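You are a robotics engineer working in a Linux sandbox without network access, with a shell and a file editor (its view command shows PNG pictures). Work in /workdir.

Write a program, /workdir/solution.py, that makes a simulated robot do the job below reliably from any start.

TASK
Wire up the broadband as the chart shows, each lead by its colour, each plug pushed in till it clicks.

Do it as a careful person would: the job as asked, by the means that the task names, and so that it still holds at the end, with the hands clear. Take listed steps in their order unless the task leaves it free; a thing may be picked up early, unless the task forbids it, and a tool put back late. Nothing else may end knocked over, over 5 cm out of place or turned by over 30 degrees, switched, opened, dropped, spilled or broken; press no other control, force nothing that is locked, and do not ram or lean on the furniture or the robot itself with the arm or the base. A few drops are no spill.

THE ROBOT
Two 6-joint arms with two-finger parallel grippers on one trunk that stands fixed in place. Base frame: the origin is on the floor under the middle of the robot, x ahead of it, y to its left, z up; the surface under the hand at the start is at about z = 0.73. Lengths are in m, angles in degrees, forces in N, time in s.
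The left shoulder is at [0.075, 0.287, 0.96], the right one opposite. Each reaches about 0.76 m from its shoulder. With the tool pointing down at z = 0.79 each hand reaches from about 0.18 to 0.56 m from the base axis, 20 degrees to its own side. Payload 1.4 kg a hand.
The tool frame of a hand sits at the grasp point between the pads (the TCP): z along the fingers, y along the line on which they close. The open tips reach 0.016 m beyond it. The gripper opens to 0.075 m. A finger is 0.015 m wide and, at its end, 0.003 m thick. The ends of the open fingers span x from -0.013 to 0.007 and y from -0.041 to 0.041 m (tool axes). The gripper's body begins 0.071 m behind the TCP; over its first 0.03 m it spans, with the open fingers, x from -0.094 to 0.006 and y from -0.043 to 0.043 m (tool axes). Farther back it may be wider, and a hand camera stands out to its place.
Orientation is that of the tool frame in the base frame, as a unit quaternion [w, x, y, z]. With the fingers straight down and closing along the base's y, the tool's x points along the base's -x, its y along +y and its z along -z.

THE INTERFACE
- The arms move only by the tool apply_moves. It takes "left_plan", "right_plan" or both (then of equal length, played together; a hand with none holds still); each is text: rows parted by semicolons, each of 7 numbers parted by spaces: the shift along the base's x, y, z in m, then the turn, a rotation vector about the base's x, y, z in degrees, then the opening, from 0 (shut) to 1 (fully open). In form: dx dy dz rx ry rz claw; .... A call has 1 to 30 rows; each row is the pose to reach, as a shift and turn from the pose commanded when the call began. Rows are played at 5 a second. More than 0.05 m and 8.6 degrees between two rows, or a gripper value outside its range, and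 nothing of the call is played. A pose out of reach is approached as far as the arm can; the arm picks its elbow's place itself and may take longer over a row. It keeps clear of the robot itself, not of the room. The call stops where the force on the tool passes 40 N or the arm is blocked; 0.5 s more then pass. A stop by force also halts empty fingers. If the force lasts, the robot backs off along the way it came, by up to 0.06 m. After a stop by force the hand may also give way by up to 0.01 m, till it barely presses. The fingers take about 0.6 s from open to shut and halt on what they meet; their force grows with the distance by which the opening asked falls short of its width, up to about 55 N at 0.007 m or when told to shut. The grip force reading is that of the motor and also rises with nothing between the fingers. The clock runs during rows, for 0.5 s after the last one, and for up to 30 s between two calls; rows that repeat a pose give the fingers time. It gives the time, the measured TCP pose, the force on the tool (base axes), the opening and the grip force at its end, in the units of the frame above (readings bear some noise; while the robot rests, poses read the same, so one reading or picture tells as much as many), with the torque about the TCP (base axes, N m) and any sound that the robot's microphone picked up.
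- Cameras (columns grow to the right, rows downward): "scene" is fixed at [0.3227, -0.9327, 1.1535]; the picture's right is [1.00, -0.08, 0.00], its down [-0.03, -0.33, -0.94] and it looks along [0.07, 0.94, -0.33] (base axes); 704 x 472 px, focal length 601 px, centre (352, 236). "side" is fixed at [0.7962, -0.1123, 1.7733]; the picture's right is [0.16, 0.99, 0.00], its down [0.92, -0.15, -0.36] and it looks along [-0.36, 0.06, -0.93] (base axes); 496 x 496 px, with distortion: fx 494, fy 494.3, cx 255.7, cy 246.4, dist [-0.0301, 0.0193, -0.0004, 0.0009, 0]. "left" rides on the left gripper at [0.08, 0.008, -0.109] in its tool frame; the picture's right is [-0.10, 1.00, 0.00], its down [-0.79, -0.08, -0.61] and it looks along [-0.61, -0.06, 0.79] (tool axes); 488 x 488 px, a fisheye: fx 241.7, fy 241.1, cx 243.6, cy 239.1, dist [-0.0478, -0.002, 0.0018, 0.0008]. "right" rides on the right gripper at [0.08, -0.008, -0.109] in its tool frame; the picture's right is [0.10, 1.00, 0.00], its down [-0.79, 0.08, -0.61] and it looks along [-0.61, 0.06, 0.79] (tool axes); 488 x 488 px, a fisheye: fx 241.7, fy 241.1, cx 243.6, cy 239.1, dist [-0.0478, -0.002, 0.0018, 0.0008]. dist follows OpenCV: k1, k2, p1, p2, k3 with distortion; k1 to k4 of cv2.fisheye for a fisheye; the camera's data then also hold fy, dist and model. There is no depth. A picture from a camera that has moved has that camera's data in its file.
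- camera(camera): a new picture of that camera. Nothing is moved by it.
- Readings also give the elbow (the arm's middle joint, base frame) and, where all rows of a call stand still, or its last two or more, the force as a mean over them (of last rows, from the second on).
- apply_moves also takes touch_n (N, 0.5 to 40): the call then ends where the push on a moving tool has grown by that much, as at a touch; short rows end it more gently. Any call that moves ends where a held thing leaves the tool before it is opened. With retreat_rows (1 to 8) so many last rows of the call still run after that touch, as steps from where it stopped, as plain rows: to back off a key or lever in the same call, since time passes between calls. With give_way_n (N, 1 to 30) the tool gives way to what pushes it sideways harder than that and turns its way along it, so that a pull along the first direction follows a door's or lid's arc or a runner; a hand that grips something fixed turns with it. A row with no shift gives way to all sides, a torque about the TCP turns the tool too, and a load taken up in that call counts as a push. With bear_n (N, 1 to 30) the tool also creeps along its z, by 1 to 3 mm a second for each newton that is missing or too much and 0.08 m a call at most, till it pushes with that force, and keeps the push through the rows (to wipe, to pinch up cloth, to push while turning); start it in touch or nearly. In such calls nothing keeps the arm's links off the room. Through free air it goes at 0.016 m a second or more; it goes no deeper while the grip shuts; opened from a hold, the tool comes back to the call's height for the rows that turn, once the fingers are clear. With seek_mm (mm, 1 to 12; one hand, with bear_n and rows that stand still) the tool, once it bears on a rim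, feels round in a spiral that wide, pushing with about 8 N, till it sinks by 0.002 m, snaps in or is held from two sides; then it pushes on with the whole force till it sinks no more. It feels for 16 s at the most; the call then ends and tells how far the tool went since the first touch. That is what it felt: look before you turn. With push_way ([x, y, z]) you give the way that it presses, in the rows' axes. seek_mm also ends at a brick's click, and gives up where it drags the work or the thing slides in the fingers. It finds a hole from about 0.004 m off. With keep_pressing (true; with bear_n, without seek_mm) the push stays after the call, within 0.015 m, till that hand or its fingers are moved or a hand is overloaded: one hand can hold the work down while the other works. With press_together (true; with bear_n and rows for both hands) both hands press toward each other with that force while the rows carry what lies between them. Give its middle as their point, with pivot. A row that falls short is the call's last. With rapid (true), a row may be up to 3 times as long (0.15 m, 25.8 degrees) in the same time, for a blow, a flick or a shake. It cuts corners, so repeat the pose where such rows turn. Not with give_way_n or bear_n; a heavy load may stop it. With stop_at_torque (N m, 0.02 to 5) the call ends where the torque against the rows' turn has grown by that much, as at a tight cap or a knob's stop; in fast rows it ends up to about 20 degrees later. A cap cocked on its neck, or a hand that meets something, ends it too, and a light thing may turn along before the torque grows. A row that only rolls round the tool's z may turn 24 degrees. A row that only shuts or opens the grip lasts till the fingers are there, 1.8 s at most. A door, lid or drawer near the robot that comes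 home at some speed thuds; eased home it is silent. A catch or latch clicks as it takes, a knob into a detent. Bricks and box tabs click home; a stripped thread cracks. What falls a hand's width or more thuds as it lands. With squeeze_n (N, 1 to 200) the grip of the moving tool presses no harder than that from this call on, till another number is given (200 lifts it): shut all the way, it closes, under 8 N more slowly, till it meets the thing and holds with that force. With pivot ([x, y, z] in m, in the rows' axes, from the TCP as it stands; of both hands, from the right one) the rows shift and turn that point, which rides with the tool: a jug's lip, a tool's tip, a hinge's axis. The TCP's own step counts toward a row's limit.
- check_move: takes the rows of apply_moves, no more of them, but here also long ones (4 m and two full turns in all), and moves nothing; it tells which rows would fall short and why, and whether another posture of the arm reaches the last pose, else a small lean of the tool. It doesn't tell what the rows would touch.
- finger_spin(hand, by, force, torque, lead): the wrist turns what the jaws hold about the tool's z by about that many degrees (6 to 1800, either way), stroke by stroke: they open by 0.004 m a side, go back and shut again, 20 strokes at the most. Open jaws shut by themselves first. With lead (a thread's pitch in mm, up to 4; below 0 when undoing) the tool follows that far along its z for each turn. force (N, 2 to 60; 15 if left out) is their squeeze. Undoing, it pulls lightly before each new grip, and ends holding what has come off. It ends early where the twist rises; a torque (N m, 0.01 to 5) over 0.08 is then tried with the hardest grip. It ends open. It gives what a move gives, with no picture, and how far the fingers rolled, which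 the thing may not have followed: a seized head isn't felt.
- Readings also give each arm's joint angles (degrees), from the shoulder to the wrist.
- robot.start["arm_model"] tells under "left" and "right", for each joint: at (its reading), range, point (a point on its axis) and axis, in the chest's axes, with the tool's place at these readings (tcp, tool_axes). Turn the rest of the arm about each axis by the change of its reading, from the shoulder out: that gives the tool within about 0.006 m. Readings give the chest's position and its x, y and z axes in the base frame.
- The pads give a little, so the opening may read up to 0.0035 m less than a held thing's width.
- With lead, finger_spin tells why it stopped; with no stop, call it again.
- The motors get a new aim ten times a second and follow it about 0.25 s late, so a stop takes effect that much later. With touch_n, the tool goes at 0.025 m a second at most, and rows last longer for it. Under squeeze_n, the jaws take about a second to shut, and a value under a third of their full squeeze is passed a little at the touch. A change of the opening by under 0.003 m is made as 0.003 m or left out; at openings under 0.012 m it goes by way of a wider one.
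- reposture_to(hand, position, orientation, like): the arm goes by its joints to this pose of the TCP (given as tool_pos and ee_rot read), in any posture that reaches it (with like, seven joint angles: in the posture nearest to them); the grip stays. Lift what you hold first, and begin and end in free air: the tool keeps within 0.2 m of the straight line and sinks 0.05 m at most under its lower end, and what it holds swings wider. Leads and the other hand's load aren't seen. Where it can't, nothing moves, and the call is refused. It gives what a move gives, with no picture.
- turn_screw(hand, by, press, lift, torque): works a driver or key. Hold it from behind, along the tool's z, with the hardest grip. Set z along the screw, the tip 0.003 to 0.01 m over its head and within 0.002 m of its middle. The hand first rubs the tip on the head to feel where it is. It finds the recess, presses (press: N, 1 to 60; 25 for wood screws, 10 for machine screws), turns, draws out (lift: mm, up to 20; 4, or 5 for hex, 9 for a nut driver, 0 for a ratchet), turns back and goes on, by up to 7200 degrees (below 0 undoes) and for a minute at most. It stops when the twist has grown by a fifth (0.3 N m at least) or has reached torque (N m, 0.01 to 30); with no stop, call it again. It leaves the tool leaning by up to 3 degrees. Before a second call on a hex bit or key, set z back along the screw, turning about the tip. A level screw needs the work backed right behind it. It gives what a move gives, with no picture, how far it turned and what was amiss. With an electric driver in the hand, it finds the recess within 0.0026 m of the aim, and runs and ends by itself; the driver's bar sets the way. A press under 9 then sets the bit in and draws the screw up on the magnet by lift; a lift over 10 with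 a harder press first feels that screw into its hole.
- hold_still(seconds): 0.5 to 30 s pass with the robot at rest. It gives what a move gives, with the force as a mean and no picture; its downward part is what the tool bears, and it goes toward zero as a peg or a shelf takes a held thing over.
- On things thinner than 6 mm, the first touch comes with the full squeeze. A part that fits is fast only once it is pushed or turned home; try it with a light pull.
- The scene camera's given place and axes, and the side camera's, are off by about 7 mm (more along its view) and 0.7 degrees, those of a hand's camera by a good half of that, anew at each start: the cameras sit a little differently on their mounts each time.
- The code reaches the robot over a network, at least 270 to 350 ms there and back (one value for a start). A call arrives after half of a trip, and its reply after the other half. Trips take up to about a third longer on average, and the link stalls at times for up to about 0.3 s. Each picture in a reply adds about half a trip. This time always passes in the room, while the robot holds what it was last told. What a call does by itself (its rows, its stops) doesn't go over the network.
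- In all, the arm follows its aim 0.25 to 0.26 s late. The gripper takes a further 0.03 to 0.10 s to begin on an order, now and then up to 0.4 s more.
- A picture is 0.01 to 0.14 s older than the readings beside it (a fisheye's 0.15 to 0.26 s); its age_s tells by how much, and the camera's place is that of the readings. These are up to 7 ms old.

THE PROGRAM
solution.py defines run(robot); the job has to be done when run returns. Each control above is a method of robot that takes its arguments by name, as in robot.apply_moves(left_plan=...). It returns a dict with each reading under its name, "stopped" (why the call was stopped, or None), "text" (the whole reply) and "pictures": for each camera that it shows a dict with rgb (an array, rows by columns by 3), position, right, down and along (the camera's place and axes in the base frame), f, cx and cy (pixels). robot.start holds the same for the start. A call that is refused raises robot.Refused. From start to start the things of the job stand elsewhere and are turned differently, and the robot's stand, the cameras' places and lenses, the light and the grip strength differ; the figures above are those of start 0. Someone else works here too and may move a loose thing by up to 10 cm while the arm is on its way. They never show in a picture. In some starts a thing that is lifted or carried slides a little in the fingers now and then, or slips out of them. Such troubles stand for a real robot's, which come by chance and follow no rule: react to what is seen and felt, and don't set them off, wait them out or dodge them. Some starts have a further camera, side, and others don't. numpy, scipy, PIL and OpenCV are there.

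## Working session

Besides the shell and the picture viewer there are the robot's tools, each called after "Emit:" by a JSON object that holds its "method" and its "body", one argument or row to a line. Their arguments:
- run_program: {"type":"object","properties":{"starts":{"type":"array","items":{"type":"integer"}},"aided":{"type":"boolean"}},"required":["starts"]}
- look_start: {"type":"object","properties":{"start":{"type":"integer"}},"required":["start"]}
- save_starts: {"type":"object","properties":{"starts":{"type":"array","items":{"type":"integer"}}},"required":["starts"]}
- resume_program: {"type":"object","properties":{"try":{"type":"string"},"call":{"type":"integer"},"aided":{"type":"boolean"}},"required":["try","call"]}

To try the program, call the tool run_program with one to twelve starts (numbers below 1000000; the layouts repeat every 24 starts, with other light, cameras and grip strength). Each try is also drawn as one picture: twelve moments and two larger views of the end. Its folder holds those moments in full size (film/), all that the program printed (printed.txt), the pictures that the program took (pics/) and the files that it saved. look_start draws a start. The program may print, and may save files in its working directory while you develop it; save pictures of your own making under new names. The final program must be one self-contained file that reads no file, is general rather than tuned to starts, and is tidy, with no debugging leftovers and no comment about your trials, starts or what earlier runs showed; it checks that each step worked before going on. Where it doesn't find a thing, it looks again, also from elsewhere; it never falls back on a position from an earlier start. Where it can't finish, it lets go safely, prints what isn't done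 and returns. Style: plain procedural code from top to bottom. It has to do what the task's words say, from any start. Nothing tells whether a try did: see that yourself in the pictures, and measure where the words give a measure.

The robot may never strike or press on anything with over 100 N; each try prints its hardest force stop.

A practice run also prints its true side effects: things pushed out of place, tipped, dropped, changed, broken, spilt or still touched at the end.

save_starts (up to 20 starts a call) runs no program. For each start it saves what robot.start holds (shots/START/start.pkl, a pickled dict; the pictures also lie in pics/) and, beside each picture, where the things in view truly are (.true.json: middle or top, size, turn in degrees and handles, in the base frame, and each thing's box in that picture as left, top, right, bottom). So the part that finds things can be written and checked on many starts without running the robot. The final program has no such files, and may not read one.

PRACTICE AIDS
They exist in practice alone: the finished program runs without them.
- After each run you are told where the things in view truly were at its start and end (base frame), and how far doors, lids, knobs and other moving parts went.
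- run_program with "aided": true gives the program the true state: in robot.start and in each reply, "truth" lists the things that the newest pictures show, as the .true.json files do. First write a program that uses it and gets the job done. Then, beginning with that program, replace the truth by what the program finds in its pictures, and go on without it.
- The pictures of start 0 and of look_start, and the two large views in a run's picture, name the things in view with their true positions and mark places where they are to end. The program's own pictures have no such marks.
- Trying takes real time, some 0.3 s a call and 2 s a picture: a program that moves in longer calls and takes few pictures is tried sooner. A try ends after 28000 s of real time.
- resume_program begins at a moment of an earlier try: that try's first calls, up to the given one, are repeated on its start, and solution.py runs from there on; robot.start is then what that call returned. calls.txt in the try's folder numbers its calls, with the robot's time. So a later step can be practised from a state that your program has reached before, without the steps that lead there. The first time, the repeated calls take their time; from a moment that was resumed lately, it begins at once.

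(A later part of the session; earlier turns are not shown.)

```bash
cd /workdir; cat dev/hooks.py; cat dev/rep.sh; cat dev/build.py; cat dev/t_usbc.py
```

```text
# ================= development hooks
import pickle, time, os, sys, traceback, copy
np.set_printoptions(precision=2, suppress=True, linewidth=250, legacy='1.25')
LOG=[];TXT=open('log.txt','w');CALLS=[0];LAST={};CUR={}
def say(*a):
    print('[%d %.0fs]'%(CALLS[0],CUR['rig'].reading['time_s'] if 'rig' in CUR else 0),*a,file=TXT,flush=True)
_look,_play=look,play
def state_of(rig): return copy.deepcopy({k:x for k,x in vars(rig).items() if k not in('robot','reading','marks')})
def true_board():
    b=np.array(SEARCH_MIDDLE[:2])+CUR['rig'].errors[:2]
    return CUR.get('TB',pose((round((b[0]-11.3)/50)*50+11.3,round((b[1]-20)/50)*50+20,730)))
def true_plug(colour,kind,near):
    B=true_board();T=[t for t in LAST.get('truth') or [] if t['name']==colour+' plug']
    if not T: return None
    t=min(T,key=lambda t:np.linalg.norm(carry(inverse(B),np.array(t['centre'])*1000)-middle_of(near)))
    yaw=(t['yaw']+90-heading_of(near)+90)%180-90+heading_of(near)
    return pose(carry(inverse(B),np.array(t['centre'])*1000),(0,0,yaw))@pose(turn=(0,90-t['tilt'],0))@pose((-(PLUGS[kind][2]-BODY-BOOT)/2,0,0))
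def versus(plug,socket=None):
    s=socket or CUR['socket'];k=SOCKETS[s][0];tp=true_plug(COLOUR[s],k,plug)
    if tp is None: return ''
    a=inverse(plug)@tp
    return 'true-est nose %s pitch/yaw %s'%(carry(a,[PLUGS[k][2],0,0])-[PLUGS[k][2],0,0],turn_of(a)[1:])
def snap(rig,hand):
    r=listen(rig,rig.robot.camera(camera=hand));CALLS[0]+=1;LAST['truth']=r.get('truth');LAST['raw']=r['pictures'][hand]
    f=sys._getframe(1);tag=next(g.name for g in traceback.extract_stack()[-2::-1] if g.name not in('look','look_from'))
    LOG.append(dict(call=CALLS[0],tag=tag,h=hand,pic=LAST['raw'],truth=LAST['truth'],T=tool_now(rig,hand)@rig.mounts[hand],M=rig.mounts[hand].copy(),w=read_width(rig,hand),socket=CUR.get('socket'),r={k:x for k,x in rig.reading.items() if k not in('pictures','truth','arm_model')},state=state_of(rig)))
    return prepared(r['pictures'][hand])
def look(rig,hand,*a,**k):
    before=tool_now(rig,hand);v=_look(rig,hand,*a,**k);now=tool_now(rig,hand)
    LOG[-1].update(T=v['camera'],n=v['marks'],state=state_of(rig))
    say('LOOK #%d'%(len(LOG)-1),LOG[-1]['tag'],hand,'marks',v['marks'],'tool',now[:3,3],'corr',difference(now,before))
    return v
def read_force(rig,hand): return np.array(rig.reading[hand+'_contact_force'])
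def play(rig,hand,steps,**o):
    CUR['rig']=rig;CUR['hand']=hand
    a=read_tool(rig.reading,hand);s=_play(rig,hand,steps,**o);CALLS[0]+=1;r=rig.reading
    extra=[l for l in r['text'].split('\n') if not l.startswith(('left','right','time_s','chest','stops so far'))]
    f=sys._getframe(1)
    while f.f_code.co_name in('shift','move'): f=f.f_back
    say('  mv',f.f_code.co_name,hand[0],len(steps),np.array(steps[-1],float),'short',np.array(steps[-1])-difference(read_tool(r,hand),a),'F',read_force(rig,hand),'w %.1f/%.0f g%.0f'%(read_width(rig,hand),rig.openings[hand],r[hand+'_grip_force']),o or '',extra or '')
    return s
def wrap(name,before=None,after=None):
    if name not in globals(): return
    f=globals()[name]
    def g(*a,**k):
        if before: before(*a,**k)
        out=f(*a,**k)
        if after: after(out,*a,**k)
        return out
    globals()[name]=g
def brief(p): return '%s %.0f'%(middle_of(p)[:2].round(),heading_of(p))
def b_inspect(rig,job,s):
    CUR['socket']=s;CUR['rig']=rig;say('==== WIRE',COLOUR[s],s,brief(job.plugs[s]))
    pickle.dump((CALLS[0],state_of(rig),job,rig.reading|{'pictures':None}),open('state_%d.pkl'%CALLS[0],'wb'))
def a_inspect(o,rig,job,s):
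    LOG[-1].update(plug=job.plugs.get(s),seated=set(rig.seated))
    say('INSPECT #%d'%(len(LOG)-1),rig.active,o[1],*((brief(job.plugs[s]),versus(job.plugs[s]) if o[1] else '','covers',list({c:a for a,c in job.covers.get(s,[])[::-1]}.items())) if s in job.plugs else ['[none] 0']))
wrap('inspect',b_inspect,a_inspect)
wrap('wire',None,lambda o,rig,job,s,*a:say('==== RESULT',COLOUR[s],s,o))
wrap('survey',None,lambda o,rig,job:[say('SEEN',COLOUR[s],s,brief(p),list({c:a for a,c in job.covers.get(s,[])[::-1]}.items())) for s,p in job.plugs.items()])
wrap('guess_plug',None,lambda o,rig,job,s,t:say('GUESS',s,brief(job.plugs[s]) if s in job.plugs else None))
def site_picture(site,e,plan):
    T=site.table;xs,ys=(T['corner'][j]+np.arange(T['seen'].shape[j])*T['cell'] for j in (0,1))
    im=(255*(sample(e['pic']['rgb'].astype('f4'),project(e['pic'],e['T'],np.stack(np.broadcast_arrays(xs[:,None],ys[None],7),-1)))/255)**0.7).astype('u1')[...,::-1].copy()
    im[(site.room>0)&(site.room<1)]=(255,0,255);im[(site.air>0)&(site.air<1)]=(255,255,255)
    px=lambda q:np.round((np.array(q)[...,:2]-T['corner'])/T['cell'])[...,::-1].astype(np.int32)
    def rect(pl,a,b,w,col): cv2.polylines(im,[px(carry(pl,[[a,w/2,0],[b,w/2,0],[b,-w/2,0],[a,-w/2,0]]))],True,col,1)
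    rect(site.plug,-BODY,0,15,(0,255,0))
    for q in px(site.cord): cv2.circle(im,tuple(q.tolist()),1,(255,255,0),-1)
    if plan:
        rect(plan[1],-BODY/2-9,-BODY/2+9,plan[2]+6,(0,0,0));rect(plan[5],-BODY,0,15,(255,255,255));cv2.arrowedLine(im,*map(tuple,px([plan[3][:3,3],plan[4][:3,3]]).tolist()),(0,0,0),1)
    return im[::-1,::-1].copy()
def a_plan(o,rig,s,site,opts):
    say('SHIFTS',len(opts),o and (o[0],brief(o[1]),o[2],o[4][:3,3],brief(o[5])));cv2.imwrite('site_%03d.png'%(len(LOG)-1),site_picture(site,LOG[-1],o))
wrap('plan_shift',None,a_plan)
wrap('hook_on',None,lambda o,*a:o and say('HOOK',o))
wrap('is_home',lambda rig,job,s,*a,**k:CUR.update(socket=s),lambda o,rig,job,s,*a,**k:o or say('NOT HOME',s))
wrap('check_seated',lambda rig,job:say('CHECK',rig.latched,len(rig.seated)),lambda o,rig,job:say('CHECKED',o,rig.latched,len(rig.seated)))
wrap('way_out',None,lambda o,*a:say('WAYOUT',o[:2,3]) if o[:3,3].any() else None)
wrap('set_astride',None,lambda o,rig,h,t:say('GRIP',h,'width %.1f'%read_width(rig,h),'pitch %.0f'%np.degrees(np.arccos(-t[2,2])),'off',difference(tool_now(rig,h),t)[:3]))
wrap('first_choices',None,lambda o,*a:say('ORDER',' '.join(COLOUR[e][:3]+'LR'[CHART[COLOUR[e]].index(e)]+' %.1f'%o[e] for e in sorted(o,key=o.get))))
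def a_fit(o,view,kind,plug,*a):
    t=LOG[-1]['T']@inverse(LOG[-1]['M']);c=inverse(plug)@o[0];LOG[-1].update(plug=plug,kind=kind,colour=COLOUR[CUR['socket']],held=inverse(t)@plug,fitted=inverse(t)@o[0])
    tp=true_plug(COLOUR[CUR['socket']],kind,plug)
    f=lambda c:'(%.1f %.1f %.0f)'%(*(carry(c,[PLUGS[kind][2],0,0])[::2]-[PLUGS[kind][2],0]),turn_of(c)[1])
    say('HELD #%d score %.1f fit'%(len(LOG)-1,o[1]),f(c),'true',None if tp is None else f(inverse(plug)@tp))
wrap('fit_held',None,a_fit)
def b_press(rig,hand,s,travel,force,*a):
    CUR['x0']=tool_now(rig,hand)[:3,3];k=SOCKETS[s][0];tp=true_plug(COLOUR[s],k,socket_pose(s))
    CUR['nose']='' if tp is None or travel[0]<=0 else 'true nose (%.1f %.1f %.1f) tilt %.0f'%(*(carry(tp,[PLUGS[k][2]-SEAT,0,0])-socket_pose(s)[:3,3]),turn_of(tp)[1])
wrap('press',b_press,lambda o,rig,hand,s,travel,force,*a:say('PRESS',SOCKETS[s][0],o,np.round(travel,1),force,'went',(tool_now(rig,hand)[:3,3]-CUR['x0']).round(1),CUR['nose']))
wrap('stands_out',None,lambda o,v,s:(LOG[-1].update(plug=socket_pose(s)),say('HOME? #%d'%(len(LOG)-1),s[1],np.round(o,1),versus(socket_pose(s),s)[:32])))
def dump(): pickle.dump(LOG,open('log.pkl','wb'))
_run=run
def run(robot):
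    try:
        if 'RESUME' in globals():
            CALLS[0],state,job,reading=pickle.load(open('/workdir/runs/%s/state_%d.pkl'%RESUME,'rb'))
            rig=SimpleNamespace(robot=robot,reading=robot.start if 'left_tool_pos' in robot.start else reading,marks=board_marks(),**state);CUR['rig']=rig;vars(rig).setdefault('grounds',{h:np.zeros(3) for h in SIDE});vars(job).setdefault('covers',{});vars(job).setdefault('outcomes',collections.defaultdict(list));vars(rig).setdefault('clicks',0);vars(rig).setdefault('latched',len(rig.seated));job.misses=[m for m in job.misses if m.ndim==2]
            globals().get('experiment',work)(rig,job)
        else: _run(robot)
    except Exception: say(traceback.format_exc())
    say('END');dump()
#!/bin/bash
# short report of a run: rep.sh 018
for d in /workdir/runs/$1_*; do echo "== $(basename $d) $(tail -1 $d/log.txt)"
python3 - $d/log.txt <<'P'
import sys,re
line='';out=[]
for l in open(sys.argv[1]):
    if '==== WIRE' in l:
        if line.startswith('@') and not ended: print(line,'-> put off/lost')
        ended=False;m=re.match(r"\[(\d+) .*WIRE (\w+) \('(\w+)'",l);line='@%s %s/%s'%(m[1],m[2][:3],m[3][:3]);bad=False
    elif 'INSPECT' in l:
        m=re.search(r'#(\d+) (\w)\w+ (\w+) (\[.*?\] \S+)( true-est nose \[(.*?)\] pitch/yaw \[(.*?)\])?',l);line+=' #%s%s %s'%(m[1],m[2],re.sub(r'[. ]+',' ',m[4]))+' UNSEEN'*(m[3]=='False')
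        if m[6] and max(abs(float(x)) for x in m[6].split())>3.4: line+=' ERR[%s]'%m[6];bad=True
    elif 'GRIP' in l: m=re.search(r'width (\S+) pitch (\d+) off \[(.*)\]',l);o=[float(x) for x in m[3].split()];line+=' g%s/p%s'%(m[1],m[2])+(' off%s'%o if max(map(abs,o))>3.6 else '')
    elif 'SHIFTS' in l: line+=' S'
    elif 'HOOK' in l: line+=' HOOK'
    elif 'GUESS' in l: print('   ',l.strip())
    elif 'WAYOUT' in l: line+=' W'
    elif 'HELD' in l:
        m=re.search(r'#(\d+) score (\S+) fit \((.*?)\) true \(?(.*?)\)?$',l);f=[float(x) for x in m[3].split()]
        t=[float(x) for x in m[4].split()] if m[4]!='None' else f
        if abs(t[1])>2 or abs(t[2])>4 or abs(t[0])>3.5 or abs(f[1]-t[1])>2.2: line+=' HELD#%s s%s fit%s true%s'%(m[1],m[2],f,t);bad=True
    elif 'PRESS' in l:
        ok=' True ' in l;line+=' P+' if ok else ' P-%s'%re.sub(r'\s+',' ',l.split('False')[1].strip()).replace('true nose','n');bad|=not ok
    elif 'stopped in' in l: line+=' STOP(%s)'%l.split()[3];bad=True
    elif 'HOME?' in l:
        m=re.search(r'#(\d+) .*?\[(.*?)\]',l);o=[float(x) for x in m[2].split()]
        if o[0]>=2.5 or o[1]<3: print('   ',l.strip()[:110])
    elif 'RESULT' in l:
        r=l.strip().split(') ')[-1];ended=True
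        if r!='home' or bad: print(line,'->',r)
        else: out.append(line.split()[1])
    elif 'SEEN' in l and 'survey' not in line:
        if line.startswith('@') and not ended: print(line,'-> lost')
        line='survey';print(l.split(']')[0]+'] survey')
    elif 'NOT HOME' in l or 'Traceback' in l or 'Error' in l or 'Refused' in l: print(l.strip())
print('plain:',len(out))
P
done
import glob,sys,os
def text(upto='99',extra=''):
    return '\n\n\n'.join(open(f).read().strip('\n') for f in sorted(glob.glob('/workdir/src/*.py')) if os.path.basename(f)[:2]<=upto)+'\n'+extra
def load(upto='99'):
    import types
    open('/workdir/dev/_lib.py','w').write(text(upto))
    import importlib;sys.path.insert(0,'/workdir/dev');import _lib;return _lib
if __name__=='__main__':
    open('/workdir/solution.py','w').write(text('99',''.join(open(f).read() for f in sys.argv[1:])))
import pickle,glob,sys,numpy as np
for d in sorted(sum((glob.glob('/workdir/runs/%s_*'%r) for r in sys.argv[1:]),[])):
    L=pickle.load(open(d+'/log.pkl','rb'));last=None;out=[]
    for i,e in enumerate(L):
        if ('DRIVE','USB') not in e['state']['seated'] and not (e['tag']=='is_home' and e['socket']==('DRIVE','USB')): continue
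        for t in e['truth'] or []:
            if t['name']=='white plug' and t['size'][0]<0.014:
                k=(round(t['centre'][0]*1000)%50,int(t['yaw']),t['tilt'])
                if last is None or k[0]!=last[0] or abs(k[1]-last[1])>1 or abs(k[2]-last[2])>1: out.append('#%d %s/%s %s'%(i,e['tag'][:4],e['socket'][0][:3]+e['socket'][1][:3],k));last=k
    print(d[-11:],*out,sep=' | ')
```

```bash
cd /workdir; cat src/00_head.py src/01_const.py src/60_rig.py
```

```text
"""Wires up the broadband: five leads, ten plugs, each pushed home in the socket that the chart gives it.

Lengths are in mm, angles in degrees and poses are 4 x 4 matrices. The arms' readings are some degrees off, so
every picture of a hand camera is matched with a model of the board that carries the devices, and all aiming
is done in the board's frame: x into the sockets, y to the left, z up, the origin on the table at its front edge.
"""
import collections
import functools
import itertools
from types import SimpleNamespace

import cv2
import numpy as np
from scipy.ndimage import gaussian_filter1d
from scipy.spatial.transform import Rotation


# ---------------------------------------------------------------- the board, the leads and the chart

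# The board and its devices as rounded boxes: x from, x to, y from, y to, z from, z to, edge radius.
BOXES = {
    'board': (-2.2, 197.5, -405, 405, 0, 12, 0),
    'TELEPHONE': (0, 119, 262.5, 377.5, 12.4, 74, 5.5),
    'ROUTER': (0, 129.3, 49.8, 240.2, 12.4, 74, 5.5),
    'FIBRE': (102, 191.6, -87, 22.2, 12.2, 74, 3.6),
    'DRIVE': (0, 129.3, -232.4, -118.3, 12.2, 74, 4.2),
    'BACKUP': (0, 126.3, -377.2, -263, 12.8, 74, 3.6),
}
DARK_DEVICES = ('TELEPHONE', 'ROUTER', 'DRIVE')
# Sockets by device and label: kind, y and z. Then each kind's hole: width and height.
SOCKETS = {
    ('TELEPHONE', 'LINE'): ('RJ45', 320, 46),
    ('ROUTER', 'PHONE'): ('RJ45', 203, 46),
    ('ROUTER', 'WAN'): ('RJ45', 145, 46),
    ('ROUTER', 'LAN'): ('RJ45', 87, 46),
    ('FIBRE', 'LAN'): ('RJ45', -5.3, 46),
    ('FIBRE', 'POWER'): ('barrel', -59.3, 46),
    ('DRIVE', 'LAN'): ('RJ45', -147.2, 46),
    ('DRIVE', 'USB'): ('USB-C', -203.2, 46),
    ('BACKUP', '12 V'): ('barrel', -292, 46),
    ('BACKUP', 'USB'): ('USB-A', -348, 46),
}
HOLES = {'RJ45': (12.9, 8.9), 'barrel': (6.7, 6.7), 'USB-C': (9.4, 3.4), 'USB-A': (13.3, 5.9)}
# Type sizes of the sockets' labels, on the front and on the top. Then y and type size of the devices' names.
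LABEL_SIZES = {'LINE': (11.45, 14.1), 'PHONE': (11.1, 11.4), 'WAN': (11.1, 14.1), 'LAN': (11.45, 14.1),
               'POWER': (10.9, 10.7), 'USB': (11.1, 13.5), '12 V': (11.1, 13.6)}
NAMES = {'TELEPHONE': (320.2, 11.45), 'ROUTER': (145.1, 16.85), 'FIBRE': (-31.7, 20.8),
         'DRIVE': (-175.1, 21.05), 'BACKUP': (-319.9, 16.2)}
# How high the labels stand on a front; how far behind the front the labels and the name stand on a top.
LABEL_HEIGHT, LABEL_DEPTH, NAME_DEPTH = 63.4, 11.3, 35.6
# Letters as an advance and pen strokes (x y x y ...), in hundredths of the type size.
LETTERS = {
    ' ': (28,),
    '1': (56, '12 52 30 63 30 6', '12 5 47 5'),
    '2': (56, '11 52 17 61 28 64 39 61 44 51 40 40 15 18 10 6 46 6'),
    'A': (72, '10 6 36 63 62 6', '20 23 52 23'),
    'B': (72, '42 36 52 39 56 49 54 59 43 63 14 63 14 6 44 6 56 9 61 20 57 31 42 36 14 36'),
    'C': (72, '61 53 52 62 39 64 20 57 11 35 20 12 39 5 53 8 62 17'),
    'D': (72, '14 6 14 63 36 63 54 56 61 35 54 13 37 6 14 6'),
    'E': (67, '56 63 14 63 14 6 57 6', '14 35 52 35'),
    'F': (61, '52 63 14 63 14 6', '14 32 50 32'),
    'H': (72, '14 6 14 63', '58 6 58 63', '14 35 58 35'),
    'I': (28, '14 63 14 6'),
    'K': (72, '14 6 14 63', '60 63 16 26', '32 37 62 6'),
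    'L': (61, '14 63 14 6 52 6'),
    'N': (72, '14 6 14 63 58 6 58 63'),
    'O': (78, '39 64 59 57 67 35 59 12 39 5 19 12 11 35 19 57 39 64'),
    'P': (67, '14 6 14 63 42 63 53 58 56 47 52 35 41 30 14 30'),
    'R': (72, '14 6 14 63 45 63 56 58 59 48 55 37 44 32 14 32', '42 30 60 6'),
    'S': (67, '54 53 46 63 33 64 19 61 13 50 20 40 48 30 56 19 49 7 33 4 17 8 10 18'),
    'T': (61, '7 63 54 63', '30 63 30 6'),
    'U': (72, '13 63 13 26 19 10 36 5 53 10 59 26 59 63'),
    'V': (67, '8 63 33 6 59 63'),
    'W': (94, '8 63 26 6 47 62 68 6 86 63'),
}


# Plugs, in their own frame (x ahead, the origin in the body's front face): the body's width and height,
# then the nose's length, width and height.
PLUGS = {'RJ45': (15, 13, 12, 11.7, 7.7), 'barrel': (12, 12, 9.5, 5.5, 5.5),
         'USB-A': (16, 10, 8, 12.1, 4.7), 'USB-C': (13, 9, 6.5, 8.2, 2.4)}
BODY, BOOT, ROUNDING = 27.5, 11, 0.4            # lengths of a plug's body and boot, and the body's edge radius
SEAT = 0.8                                      # gap between the device and the body of a plug that is home
CORD, CORD_SPAN, CORD_WIDTH = 385, 290, 4.4     # a cord's length, how far it reaches without pulling, and its width

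# The chart: each lead's colour and its two sockets.
CHART = {
    'red': (('TELEPHONE', 'LINE'), ('ROUTER', 'PHONE')),
    'yellow': (('ROUTER', 'WAN'), ('FIBRE', 'LAN')),
    'blue': (('ROUTER', 'LAN'), ('DRIVE', 'LAN')),
    'black': (('FIBRE', 'POWER'), ('BACKUP', '12 V')),
    'white': (('DRIVE', 'USB'), ('BACKUP', 'USB')),
}
COLOUR = {socket: colour for colour, ends in CHART.items() for socket in ends}
MATE = {socket: mate for a, b in CHART.values() for socket, mate in ((a, b), (b, a))}


# ---------------------------------------------------------------- the robot and the room

SIDE = {'left': 1, 'right': -1}
JOINTS = [0, 1, 3, 4, 5, 6]                     # those of an arm's seven joints that move
STIFFNESS = np.array([80, 80, 80, 10, 10, 10])  # of these joints, in N m per radian
BENT_ELBOW, TABLE_ELBOW = 28, 46                # the elbow's least bend: in general, and with the hand at the table
BENDS = ((2, 0), (3, -3.5), (3, 3.5), (2, -3.8), (2, 3.8))  # joints and how far their play may take them
FULL_OPENING, PAD_GIVE = 75, 1.0                # the opening reads less than a held thing's width by the pads' give
LENS_RADIUS = 250                               # of a hand camera's round picture, in pixels

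# The hand, in its tool frame. Of each pair the second entry is the finger on the robot's outer side.
FINGER_TIP, TIP_REST = 15.1, 1.3                # the fingertips' z, and their height when they rest on the table
FINGER_HEIGHTS = (12, 0, -13, -26, -40, -50, -60)
FINGER_THICKNESS = ((2.63, 4.72, 7.31, 13.0, 18.8, 23.3, 25.2), (3.89, 5.9, 8.39, 13.9, 19.7, 23.7, 23.8))
FINGER_GAP = (0.31, 1.41)
FINGER_FRONT = ((-13.0, 10), (-23.4, -5), (-32.6, -20), (-42.4, -35))
WRIST_X, WRIST_RADIUS = -41.0, 27.8
HAND_BODY = [[x, y, z] for x in (8, -60) for y in (-48, 48) for z in (-62, -95)]
HAND_WRIST = [[-35, y, z] for y in (-30, 30) for z in (-90, -150)]
# Balls (x, y, z, radius) that enclose the camera, the wrist and the gripper's body.
HAND_BALLS = [[80, 0, -109, 24], [-41, 0, -150, 40], [-41, 0, -230, 50]]
HAND_BALLS += [[x, y, -85, 15] for x in (-8, -45, -80) for y in (-35, 35)]

SEARCH_MIDDLE = (560, -40, 730)                 # the board is searched for all round this point of the base frame
STAND_FRONT, STAND_TOP = 205, 90                # the robot's stand: its front in the base frame, its top over the table
TABLE_EDGE, LEFT_BOUND = -326, 500              # the table's near edge, and how far to the left the hands may go


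# ---------------------------------------------------------------- how the work is done

GRID = 0.5                                      # step at which the print on the devices is matched
PLUG_LEVEL = 7                                  # height at which maps of the table are drawn
WOOD_TINT = np.array([0.2, 0.15])               # how the board's hue differs from the table's
LEAST_FIT = {'red': 0.35, 'yellow': 0.35, 'blue': 0.41, 'black': 0.5, 'white': 0.57}  # for a shape to count as a plug
SURVEYS = ((385, 0), (440, -50), (350, 30))     # places to look over the table from: ahead of the base, and outward
INSPECTIONS = ((30, 0), (15, 8), (0, 12), (-10, 18), (-25, 24))  # places to look at a plug from: ahead of it, and pitch
CRUISE = 100                                    # height at which the tool travels
PLAYS = (16, 9)                                 # how much wider than a plug the fingers open: freely, and hemmed in
PITCHES = (36, 39, 42, 33, 45, 30, 48, 51)      # of the fingers for plugging in, the best first
STEEP_PITCHES = (14, 0, 28, 40)                 # of the fingers for shifting a plug on the table
AIMS = (0, 0, 2, -2)                            # how far above a socket's middle one push after another aims
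PUSH, HARD_PUSH, PULL = 22, 28, -18             # in N
WIGGLES = (0.3, -0.3, 0.45, -0.45)              # in N m
WOBBLY = 'USB-C'                                # its nose is so short that a pull on the cord sets it askew
ROUNDS = 100                                    # tries at a plug, all plugs together


# ---------------------------------------------------------------- moving and looking

def read_tool(reading, hand):
    w, x, y, z = reading[hand + '_ee_rot']
    return pose(np.array(reading[hand + '_tool_pos']) * 1000, Rotation.from_quat([x, y, z, w]).as_rotvec(degrees=True))


def read_camera(picture):
    axes = Rotation.from_matrix(np.transpose([picture['right'], picture['down'], picture['along']]))
    return pose(np.array(picture['position']) * 1000, axes.as_rotvec(degrees=True))


def read_width(rig, hand):
    return rig.reading[hand + '_grip_width'] * 1000


def new_rig(robot):
    """All that the program knows of the robot. The errors are the board's pose and both arms' joint offsets."""
    start = robot.start
    return SimpleNamespace(
        robot=robot, reading=start, marks=board_marks(), active=None, seated=set(), clicks=0, latched=0,
        models={hand: arm_model(start, hand) for hand in SIDE},
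        openings={hand: start[hand + '_grip_width'] * 1000 for hand in SIDE},
        mounts={hand: inverse(read_tool(start, hand)) @ read_camera(start['pictures'][hand]) for hand in SIDE},
        errors=np.zeros(16), doubt=np.diag(np.square([60, 120, 3, 1] + [2, 0.6, 0.8, 2.5, 2, 3] * 2)).astype(float),
        drifts={hand: np.zeros(6) for hand in SIDE}, grounds={hand: np.zeros(3) for hand in SIDE})


def board_pose(errors):
    return pose(SEARCH_MIDDLE + errors[:3], (0, 0, errors[3]))


def offsets_of(errors, hand):
    return errors[4:10] if hand == 'left' else errors[10:]


def modelled_tool(rig, hand, errors):
    model, angles = rig.models[hand], np.array(rig.reading[hand + '_joint angles'])[JOINTS]
    error = arm_pose(model, angles + offsets_of(errors, hand))[0] @ inverse(arm_pose(model, angles)[0])
    return inverse(board_pose(errors)) @ error @ read_tool(rig.reading, hand)


def tool_now(rig, hand):
    """Where the tool truly is, in the board's frame."""
    return nudged(modelled_tool(rig, hand, rig.errors), rig.drifts[hand])


def reading_for(rig, hand, goal):
    """The pose to be read when the tool is truly at the goal, and the joints' margin there. A stretched arm
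    goes unsteadily, so the elbow has to stay bent, most of all for a grip on the table."""
    model = rig.models[hand]
    tool = board_pose(rig.errors) @ nudged(goal, -rig.drifts[hand])
    angles, margin = arm_angles(model, tool, offsets_of(rig.errors, hand))
    error = arm_pose(model, angles + offsets_of(rig.errors, hand))[0] @ inverse(arm_pose(model, angles)[0])
    return inverse(error) @ tool, min(margin, angles[2] - (TABLE_ELBOW if goal[2, 3] < 35 else BENT_ELBOW))


def learn(rig, hand, tool):
    """Takes a measured pose of the tool into the errors; what they leave unexplained holds for the next moves."""
    errors, noise = rig.errors, np.diag(np.square([1.2, 1.2, 1.2, 0.3, 0.3, 0.3]))
    for _ in range(3):
        modelled = modelled_tool(rig, hand, errors)
        others = [modelled_tool(rig, hand, errors + 0.01 * e) for e in np.eye(16)]
        slopes = np.array([difference(other, modelled) for other in others]).T / 0.01
        news, spread = difference(tool, modelled) + slopes @ (errors - rig.errors), slopes @ rig.doubt @ slopes.T
        surprise = news @ np.linalg.solve(spread + noise, news) / 20
        gain = rig.doubt @ slopes.T @ np.linalg.inv(spread + noise * max(surprise, 1))
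        errors = rig.errors + gain @ news
    rig.errors = errors
    rig.doubt = rig.doubt - gain @ slopes @ rig.doubt + np.diag([0] * 4 + [0.001] * 12)
    rig.drifts[hand] = difference(tool, modelled_tool(rig, hand, errors))


def listen(rig, reply):
    """Counts the clicks of plugs that go home, and how many are latched; one that comes out pops."""
    heard = ' '.join(line for line in reply['text'].splitlines() if line.startswith('heard'))
    clicks = heard.count('snap') + heard.count('click')
    rig.clicks += clicks
    rig.latched += clicks - heard.count('pop')
    return reply


def play(rig, hand, steps):
    """Plays rows of shift and turn at the hand's opening; gives why the call was stopped, if it was."""
    claw, row, rows = np.clip(rig.openings[hand] / FULL_OPENING, 0, 1), np.zeros(6), []
    for step in steps:
        change = step - row
        row = row + change / max(1, np.linalg.norm(change[:3]) / 49, np.linalg.norm(change[3:]) / 8.3)
        rows.append(' '.join('%.5f' % value for value in [*row[:3] / 1000, *row[3:], claw]))
    rig.reading = listen(rig, rig.robot.apply_moves(**{hand + '_plan': ';'.join(rows)}))
    return rig.reading['stopped']


def shift(rig, hand, step, pace=30):
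    """Moves the hand by a shift and turn in the robot's axes, at so many mm a row."""
    rows = int(np.clip(np.ceil(max(np.linalg.norm(step[:3]) / pace, np.linalg.norm(step[3:]) / 6)), 1, 28))
    return play(rig, hand, [step * min(row / rows, 1) for row in range(1, rows + 2)])


def move(rig, hand, goal, pace=30):
    """Moves the tool straight to a pose in the board's frame."""
    return shift(rig, hand, difference(reading_for(rig, hand, goal)[0], read_tool(rig.reading, hand)), pace)


def set_grip(rig, hand, opening):
    rig.openings[hand] = opening
    play(rig, hand, np.zeros((2, 6)))


def snap(rig, hand):
    return prepared(listen(rig, rig.robot.camera(camera=hand))['pictures'][hand])


def look(rig, hand):
    """A view: a picture with its camera's pose in the board's frame, corrected by the board wherever that shows."""
    picture, mount = snap(rig, hand), rig.mounts[hand]
    hidden = hand_mask(picture, hand, mount, read_width(rig, hand))
    prior = tool_now(rig, hand) @ mount
    camera, marks = track_board(picture, prior, rig.marks, hidden, (8, 3, 2), [3, 3, 3, 0.7, 0.7, 0.7])
    for joint, bend in BENDS:
        if marks >= 6:
            break
        errors = rig.errors.copy()
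        offsets_of(errors, hand)[joint] += bend
        guess = modelled_tool(rig, hand, errors) @ mount
        other = track_board(picture, guess, rig.marks, hidden, (12, 6, 3, 2), [10, 10, 10, 3, 3, 3])
        if other[1] >= max(marks + 3, 5):
            camera, marks = other
    if marks >= 3:
        learn(rig, hand, camera @ inverse(mount))
    view = {'picture': picture, 'camera': camera if marks >= 3 else prior, 'marks': marks,
            'hidden': cv2.dilate(hidden.astype(np.uint8), np.ones((5, 5))) > 0}
    points = level_grid(np.linspace(-150, -15, 15), prior[1, 3] + np.linspace(-120, 120, 15), 0)
    pixels = project(picture, view['camera'], points)
    tints = sample(picture['tint'], pixels)[in_view(view, pixels)]
    if len(tints) > 20:
        rig.grounds[hand] = np.median(tints, 0)
    return dict(view, ground=rig.grounds[hand])


def find_mount(rig, hand):
    """Finds how the hand's camera sits on its mount by the fingers' outlines; again elsewhere if they show badly."""
    nominal, fits = rig.mounts[hand], []
    for x, y in ((335, 190), (370, 110), (300, 260)):
        shots, tool = [], pose((x, y * SIDE[hand] - 30, 850)) @ tilted(0)
        for opening in (FULL_OPENING, 45, 15):
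            rig.openings[hand] = opening
            shift(rig, hand, difference(tool, read_tool(rig.reading, hand)))
            set_grip(rig, hand, opening)
            shots.append((snap(rig, hand), read_width(rig, hand)))
        fits.append(fit_mount(hand, nominal, shots))
        rig.mounts[hand], share = max(fits, key=lambda fit: fit[1])
        if share > 0.65:
            break


def find_board(rig, hand):
    """Searches for the board with this hand's camera, from one place after another; gives whether it was found."""
    rig.openings[hand] = FULL_OPENING
    for attempt, (y, z) in enumerate([(150, 900), (80, 920), (220, 920), (150, 950)]):
        tool = pose((420, y * SIDE[hand] - 30, z)) @ tilted(30)
        shift(rig, hand, difference(tool, read_tool(rig.reading, hand)))
        picture, mount = snap(rig, hand), rig.mounts[hand]
        hidden = hand_mask(picture, hand, mount, read_width(rig, hand))
        rough = search_board(picture, read_tool(rig.reading, hand) @ mount, hidden, attempt)
        camera, marks = track_board(picture, rough, rig.marks, hidden, (12, 6, 3, 2), [30, 30, 30, 5, 5, 5])
        if marks >= 10:
            learn(rig, hand, camera @ inverse(mount))
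            return True
    return False
```

```bash
cd /workdir; python dev/build.py; python dev/lint.py | grep -v "undefined top"; python dev/build.py dev/hooks.py; python -c "import ast;ast.parse(open('solution.py').read())"; cp -r src dev/src_v8; wc -l solution.py
```

```text
unused top: ['run']
long: [] lines 1825
1930 solution.py
```

Emit:
{"method": "run_program", "body": {
  "starts": [101,103,104,105,110,111],
  "aided": true
}}

```text
start 101: the program ran to its end; ended at 618 s after 360 calls; force stops 0; side effects: none; picture: runs/031_start101/film.png
truly, at the start (base frame, m): yellow lead middle [0.304, 0.006, 0.734]; yellow plug middle [0.419, 0.01, 0.736], turned -114.0 degrees; yellow plug middle [0.422, -0.076, 0.736], turned -108.0 degrees; blue lead middle [0.303, 0.021, 0.733]; blue plug middle [0.419, 0.074, 0.736], turned -89.0 degrees; blue plug middle [0.431, -0.013, 0.736], turned -86.0 degrees; black lead middle [0.251, -0.278, 0.733]; black plug middle [0.371, -0.278, 0.737], turned -115.0 degrees; black plug middle [0.355, -0.368, 0.736], turned -118.0 degrees; red lead middle [0.349, 0.266, 0.732]; red plug middle [0.478, 0.237, 0.736], turned -124.0 degrees; red plug middle [0.424, 0.157, 0.736], turned -124.0 degrees; white lead middle [0.308, -0.201, 0.732]; white plug middle [0.413, -0.122, 0.735], turned -73.0 degrees; white plug middle [0.435, -0.215, 0.734], turned -77.0 degrees
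truly, at the end (base frame, m): yellow lead middle [0.489, 0.013, 0.752]; yellow plug middle [0.547, 0.115, 0.776], turned -90.0 degrees; yellow plug middle [0.649, -0.035, 0.776], turned -90.0 degrees; blue lead middle [0.439, -0.06, 0.751]; blue plug middle [0.547, 0.057, 0.776], turned -90.0 degrees; blue plug middle [0.547, -0.177, 0.776], turned -90.0 degrees; black lead middle [0.494, -0.197, 0.764]; black plug middle [0.648, -0.089, 0.776], turned -90.0 degrees; black plug middle [0.546, -0.322, 0.776], turned -90.0 degrees; red lead middle [0.428, 0.229, 0.753]; red plug middle [0.547, 0.29, 0.776], turned -90.0 degrees; red plug middle [0.547, 0.173, 0.776], turned -90.0 degrees; white lead middle [0.451, -0.293, 0.757]; white plug middle [0.545, -0.378, 0.776], turned -90.0 degrees; white plug middle [0.544, -0.233, 0.776], turned -90.0 degrees; thumb nut middle [0.33, -0.6, 0.741], turned -90.0 degrees

start 103: the program ran to its end; ended at 578 s after 357 calls; force stops 0; side effects: none; picture: runs/031_start103/film.png
truly, at the start (base frame, m): yellow lead middle [0.347, 0.058, 0.732]; yellow plug middle [0.475, 0.091, 0.736], turned -98.0 degrees; yellow plug middle [0.463, -0.004, 0.736], turned -98.0 degrees; blue lead middle [0.327, 0.172, 0.732]; blue plug middle [0.431, 0.252, 0.736], turned -73.0 degrees; blue plug middle [0.459, 0.16, 0.736], turned -73.0 degrees; black lead middle [0.317, -0.354, 0.732]; black plug middle [0.39, -0.247, 0.736], turned -56.0 degrees; black plug middle [0.444, -0.326, 0.736], turned -56.0 degrees; red lead middle [0.355, 0.389, 0.732]; red plug middle [0.475, 0.444, 0.736], turned -87.0 degrees; red plug middle [0.48, 0.348, 0.736], turned -87.0 degrees; white lead middle [0.366, -0.183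, 0.732]; white plug middle [0.477, -0.115, 0.735], turned -81.0 degrees; white plug middle [0.492, -0.21, 0.734], turned -81.0 degrees
truly, at the end (base frame, m): yellow lead middle [0.49, 0.061, 0.752]; yellow plug middle [0.547, 0.165, 0.776], turned -90.0 degrees; yellow plug middle [0.649, 0.015, 0.776], turned -90.0 degrees; blue lead middle [0.439, -0.012, 0.75]; blue plug middle [0.547, 0.107, 0.776], turned -90.0 degrees; blue plug middle [0.547, -0.127, 0.776], turned -90.0 degrees; black lead middle [0.495, -0.148, 0.764]; black plug middle [0.648, -0.039, 0.776], turned -90.0 degrees; black plug middle [0.546, -0.272, 0.776], turned -90.0 degrees; red lead middle [0.428, 0.279, 0.753]; red plug middle [0.547, 0.34, 0.776], turned -90.0 degrees; red plug middle [0.547, 0.223, 0.776], turned -90.0 degrees; white lead middle [0.449, -0.241, 0.755]; white plug middle [0.545, -0.328, 0.775], turned -91.0 degrees; white plug middle [0.544, -0.183, 0.776], turned -90.0 degrees; thumb nut middle [0.33, -0.55, 0.741], turned -90.0 degrees

start 104: the program ran to its end; ended at 613 s after 361 calls; force stops 0; side effects: none; picture: runs/031_start104/film.png
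truly, at the start (base frame, m): yellow lead middle [0.335, 0.083, 0.733]; yellow plug middle [0.472, 0.069, 0.736], turned -125.0 degrees; yellow plug middle [0.418, -0.01, 0.736], turned -125.0 degrees; blue lead middle [0.256, 0.096, 0.732]; blue plug middle [0.382, 0.134, 0.736], turned -95.0 degrees; blue plug middle [0.375, 0.038, 0.736], turned -95.0 degrees; black lead middle [0.331, -0.294, 0.732]; black plug middle [0.462, -0.294, 0.736], turned -112.0 degrees; black plug middle [0.426, -0.383, 0.736], turned -112.0 degrees; red lead middle [0.296, 0.325, 0.732]; red plug middle [0.42, 0.37, 0.736], turned -92.0 degrees; red plug middle [0.418, 0.274, 0.736], turned -92.0 degrees; white lead middle [0.357, -0.113, 0.732]; white plug middle [0.484, -0.083, 0.735], turned -98.0 degrees; white plug middle [0.468, -0.178, 0.734], turned -98.0 degrees
truly, at the end (base frame, m): yellow lead middle [0.493, 0.052, 0.752]; yellow plug middle [0.547, 0.165, 0.776], turned -89.0 degrees; yellow plug middle [0.649, 0.015, 0.776], turned -90.0 degrees; blue lead middle [0.439, -0.009, 0.752]; blue plug middle [0.547, 0.107, 0.776], turned -90.0 degrees; blue plug middle [0.547, -0.127, 0.776], turned -90.0 degrees; black lead middle [0.497, -0.137, 0.753]; black plug middle [0.648, -0.039, 0.776], turned -90.0 degrees; black plug middle [0.546, -0.272, 0.776], turned -90.0 degrees; red lead middle [0.428, 0.278, 0.753]; red plug middle [0.547, 0.34, 0.776], turned -90.0 degrees; red plug middle [0.547, 0.223, 0.776], turned -90.0 degrees; white lead middle [0.447, -0.248, 0.754]; white plug middle [0.545, -0.328, 0.776], turned -90.0 degrees; white plug middle [0.544, -0.183, 0.776], turned -89.0 degrees; thumb nut middle [0.33, -0.55, 0.741], turned -90.0 degrees

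start 105: the program ran to its end; ended at 541 s after 335 calls; force stops 0; side effects: none; picture: runs/031_start105/film.png
truly, at the start (base frame, m): yellow lead middle [0.293, 0.056, 0.732]; yellow plug middle [0.423, 0.046, 0.736], turned -112.0 degrees; yellow plug middle [0.383, -0.04, 0.736], turned -116.0 degrees; blue lead middle [0.28, 0.161, 0.734]; blue plug middle [0.408, 0.216, 0.736], turned -81.0 degrees; blue plug middle [0.395, 0.127, 0.736], turned -79.0 degrees; black lead middle [0.324, -0.276, 0.732]; black plug middle [0.454, -0.283, 0.736], turned -113.0 degrees; black plug middle [0.415, -0.37, 0.736], turned -114.0 degrees; red lead middle [0.327, 0.338, 0.732]; red plug middle [0.457, 0.364, 0.736], turned -100.0 degrees; red plug middle [0.44, 0.269, 0.736], turned -100.0 degrees; white lead middle [0.279, -0.207, 0.734]; white plug middle [0.397, -0.148, 0.735], turned -79.0 degrees; white plug middle [0.399, -0.228, 0.735], turned -78.0 degrees
truly, at the end (base frame, m): yellow lead middle [0.44, 0.01, 0.752]; yellow plug middle [0.497, 0.115, 0.776], turned -90.0 degrees; yellow plug middle [0.599, -0.035, 0.776], turned -90.0 degrees; blue lead middle [0.389, -0.06, 0.752]; blue plug middle [0.497, 0.057, 0.776], turned -90.0 degrees; blue plug middle [0.497, -0.177, 0.776], turned -90.0 degrees; black lead middle [0.449, -0.209, 0.757]; black plug middle [0.598, -0.089, 0.776], turned -90.0 degrees; black plug middle [0.496, -0.322, 0.776], turned -90.0 degrees; red lead middle [0.377, 0.229, 0.753]; red plug middle [0.497, 0.29, 0.776], turned -90.0 degrees; red plug middle [0.497, 0.173, 0.776], turned -91.0 degrees; white lead middle [0.405, -0.272, 0.756]; white plug middle [0.495, -0.378, 0.776], turned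 -90.0 degrees; white plug middle [0.494, -0.233, 0.776], turned -90.0 degrees; thumb nut middle [0.35, -0.6, 0.741], turned -90.0 degrees

start 110: the program ran to its end; ended at 601 s after 371 calls; force stops 0; side effects: none; picture: runs/031_start110/film.png
truly, at the start (base frame, m): yellow lead middle [0.337, -0.043, 0.732]; yellow plug middle [0.458, 0.003, 0.736], turned -88.0 degrees; yellow plug middle [0.461, -0.091, 0.736], turned -95.0 degrees; blue lead middle [0.311, 0.077, 0.732]; blue plug middle [0.412, 0.165, 0.736], turned -68.0 degrees; blue plug middle [0.439, 0.074, 0.736], turned -71.0 degrees; black lead middle [0.37, -0.345, 0.733]; black plug middle [0.501, -0.334, 0.736], turned -107.0 degrees; black plug middle [0.471, -0.425, 0.736], turned -110.0 degrees; red lead middle [0.382, 0.397, 0.732]; red plug middle [0.514, 0.408, 0.736], turned -106.0 degrees; red plug middle [0.486, 0.316, 0.736], turned -106.0 degrees; white lead middle [0.329, -0.256, 0.733]; white plug middle [0.441, -0.183, 0.735], turned -78.0 degrees; white plug middle [0.452, -0.279, 0.735], turned -74.0 degrees
truly, at the end (base frame, m): yellow lead middle [0.489, 0.011, 0.755]; yellow plug middle [0.547, 0.115, 0.776], turned -90.0 degrees; yellow plug middle [0.649, -0.035, 0.776], turned -90.0 degrees; blue lead middle [0.44, -0.058, 0.749]; blue plug middle [0.547, 0.057, 0.776], turned -90.0 degrees; blue plug middle [0.547, -0.177, 0.776], turned -90.0 degrees; black lead middle [0.495, -0.185, 0.762]; black plug middle [0.648, -0.089, 0.776], turned -90.0 degrees; black plug middle [0.546, -0.322, 0.776], turned -90.0 degrees; red lead middle [0.428, 0.229, 0.752]; red plug middle [0.547, 0.29, 0.776], turned -90.0 degrees; red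 plug middle [0.547, 0.173, 0.776], turned -90.0 degrees; white lead middle [0.444, -0.309, 0.754]; white plug middle [0.545, -0.377, 0.776], turned -92.0 degrees; white plug middle [0.544, -0.233, 0.776], turned -90.0 degrees; thumb nut middle [0.33, -0.6, 0.741], turned -90.0 degrees

start 111: the program ran to its end; ended at 592 s after 358 calls; force stops 0; side effects: none; picture: runs/031_start111/film.png
truly, at the start (base frame, m): yellow lead middle [0.361, -0.031, 0.732]; yellow plug middle [0.49, -0.003, 0.736], turned -99.0 degrees; yellow plug middle [0.475, -0.098, 0.736], turned -99.0 degrees; blue lead middle [0.319, 0.191, 0.733]; blue plug middle [0.449, 0.204, 0.737], turned -107.0 degrees; blue plug middle [0.424, 0.111, 0.736], turned -106.0 degrees; black lead middle [0.372, -0.396, 0.732]; black plug middle [0.489, -0.339, 0.736], turned -85.0 degrees; black plug middle [0.497, -0.434, 0.736], turned -85.0 degrees; red lead middle [0.369, 0.266, 0.733]; red plug middle [0.473, 0.345, 0.736], turned -73.0 degrees; red plug middle [0.501, 0.253, 0.736], turned -74.0 degrees; white lead middle [0.33, -0.171, 0.732]; white plug middle [0.46, -0.183, 0.735], turned -117.0 degrees; white plug middle [0.416, -0.268, 0.734], turned -117.0 degrees; thumb nut middle [0.33, -0.6, 0.741], turned -90.0 degrees
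truly, at the end (base frame, m): yellow lead middle [0.489, 0.011, 0.755]; yellow plug middle [0.547, 0.115, 0.776], turned -89.0 degrees; yellow plug middle [0.649, -0.035, 0.776], turned -90.0 degrees; blue lead middle [0.44, -0.057, 0.75]; blue plug middle [0.547, 0.057, 0.776], turned -91.0 degrees; blue plug middle [0.547, -0.177, 0.776], turned -91.0 degrees; black lead middle [0.495, -0.195, 0.757]; black plug middle [0.648, -0.089, 0.776], turned -89.0 degrees; black plug middle [0.546, -0.322, 0.776], turned -90.0 degrees; red lead middle [0.432, 0.212, 0.75]; red plug middle [0.547, 0.29, 0.776], turned -89.0 degrees; red plug middle [0.547, 0.173, 0.776], turned -90.0 degrees; white lead middle [0.452, -0.287, 0.754]; white plug middle [0.545, -0.378, 0.776], turned -90.0 degrees; white plug middle [0.544, -0.233, 0.775], turned -90.0 degrees; thumb nut middle [0.33, -0.6, 0.741], turned -90.0 degrees
```

```bash
cd /workdir; dev/rep.sh 031 | cut -c1-420; cd dev; python t_usbc.py 031; grep -h "CHECK\|pop\|thud" ../runs/031_*/log.txt | cut -c1-200; cat ../runs/031_start101/printed.txt
```

```text
== 031_start101 [360 618s] END
[32 46s] survey
@57 yel/ROU #19l [-143 42 ] -23 S g4.8/p14 -> shifted
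@97 whi/DRI #28r [-122 -184 ] 14 g12.0/p36 P-[ 8.9 -0.7 0.2] 22 went [ 8.2 -0.9 1. ] n (-4.8 0.2 -0.6) tilt -1 STOP(press) P+ -> home
@123 bla/FIB #35r [-166 -221 ] 44 -> put off/lost
@201 blu/ROU #57l [-138 111 ] 41 -> put off/lost
@233 blu/ROU #65l [-137 110 ] 60 S g13.6/p14 -> shifted
plain: 9
== 031_start103 [357 578s] END
[32 42s] survey
@111 whi/BAC #33r [ -80 -135 ] 8 g15.0/p36 HELD#35 s4.1 fit[-1.2, 1.7, -7.0] true[-1.0, 2.6, -10.0] P-[10.5 0.1 -0.5] 22 went [ 8.7 0.8 -1.1] n (-3.1 -1.4 0.8) tilt -2 STOP(press) P+ g14.6/p36 P-[2.2 0. 0. ] 22 went [ 0.1 -0.4 0.1] n (6.9 -0.4 0.2) tilt -3 -> home
@146 bla/FIB #41r [-169 -266 ] 32 S g2.0/p0 -> shifted
plain: 9
== 031_start104 [361 613s] END
[32 45s] survey
@108 whi/BAC #33r [ -73 -104 ] -2 S g2.9/p14 -> shifted
@122 whi/BAC #35r [-135 -61 ] 27 S g5.0/p14 -> shifted
@136 whi/BAC #37r [-87 -58 ] 27 g15.1/p36 P-[ 9.8 0.8 -0.4] 22 went [ 8.2 -0.5 0.7] n (-3.0 -1.0 -1.0) tilt 0 STOP(press) P+ -> home
@268 red/ROU #73l [-144 254 ] -1 g14.0/p36 P-[15.8 1. 1.7] 22 went [ 4.7 4.3 -2.7] n (-5.0 0.0 -2.0) tilt 0 STOP(press) P-[0 0 0] 28 went [-0.3 -0.3 -0.4] P+ -> home
plain: 8
== 031_start105 [335 541s] END
[32 44s] survey
@131 bla/FIB #40r [ -53 -254 ] -30 ERR[-3.74 -1.12  0.  ] g10.9/p36 P+ -> home
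@208 blu/ROU #61r [-118 116 ] 58 S g2.4/p14 -> shifted
@274 red/TEL #77l [-51 389 ] 22 g14.0/p36 P-[15.1 -0. 1.3] 22 went [12.4 -1.2 1.6] n (-4.1 0.4 -1.0) tilt 0 STOP(press) P+ -> home
plain: 8
== 031_start110 [371 601s] END
[32 43s] survey
@179 yel/ROU #54l [-105 34 ] 2 S g14.0/p14 -> shifted
@248 bla/FIB #70r [ -21 -310 ] 107 ERR[-6.99  9.5   0.  ] S -> out of reach
@279 bla/FIB #78r [ -16 -320 ] -53 ERR[-4.43 -1.97  0.  ] S g1.8/p14 -> shifted
@295 bla/FIB #80r [ -86 -249 ] -38 S g1.8/p14 -> shifted
plain: 10
== 031_start111 [358 592s] END
[32 42s] survey
@157 blu/ROU #48l [-72 213 ] 53 S g14.0/p14 -> shifted
@175 blu/ROU #50l [-73 118 ] 30 -> put off/lost
@225 blu/ROU #66l [-74 171 ] 27 S g2.1/p14 -> shifted
@243 blu/ROU #68r [-44 82 ] 55 g14.0/p36 P-[13.9 0.5 0.2] 22 went [11.3 0.7 1. ] n (-3.1 -1.0 -0.9) tilt 2 P+ -> home
plain: 9
31_start101 | #34 is_h/DRIUSB (44, -90, 90)
31_start103 | #25 is_h/DRIUSB (43, -90, 90) | #36 push/BACUSB (43, -88, 91) | #91 is_h/BACUSB (43, -86, 92) | #94 is_h/DRIUSB (44, -90, 91)
31_start104 | #18 is_h/DRIUSB (44, -90, 91)
31_start105 | #25 is_h/DRIUSB (44, -90, 88) | #32 is_h/BAC12  (44, -88, 90) | #42 push/FIBPOW (44, -92, 90) | #90 is_h/DRIUSB (44, -90, 91)
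31_start110 | #18 is_h/DRIUSB (44, -90, 89) | #82 insp/FIBPOW (44, -89, 91)
31_start111 | #18 is_h/DRIUSB (43, -90, 90) | #24 push/FIBPOW (43, -90, 92) | #35 push/BACUSB (43, -88, 93) | #92 is_h/DRIUSB (44, -90, 92)
[324 560s] CHECK 10 10
[358 613s] CHECKED True 10 10
[313 510s] CHECK 10 10
[354 571s] CHECKED True 10 10
[326 558s] CHECK 10 10
[358 606s] CHECKED True 10 10
[300 489s] CHECK 10 10
[333 535s] CHECKED True 10 10
[335 546s] CHECK 10 10
[369 597s] CHECKED True 10 10
[322 536s] CHECK 10 10
[356 587s] CHECKED True 10 10
```

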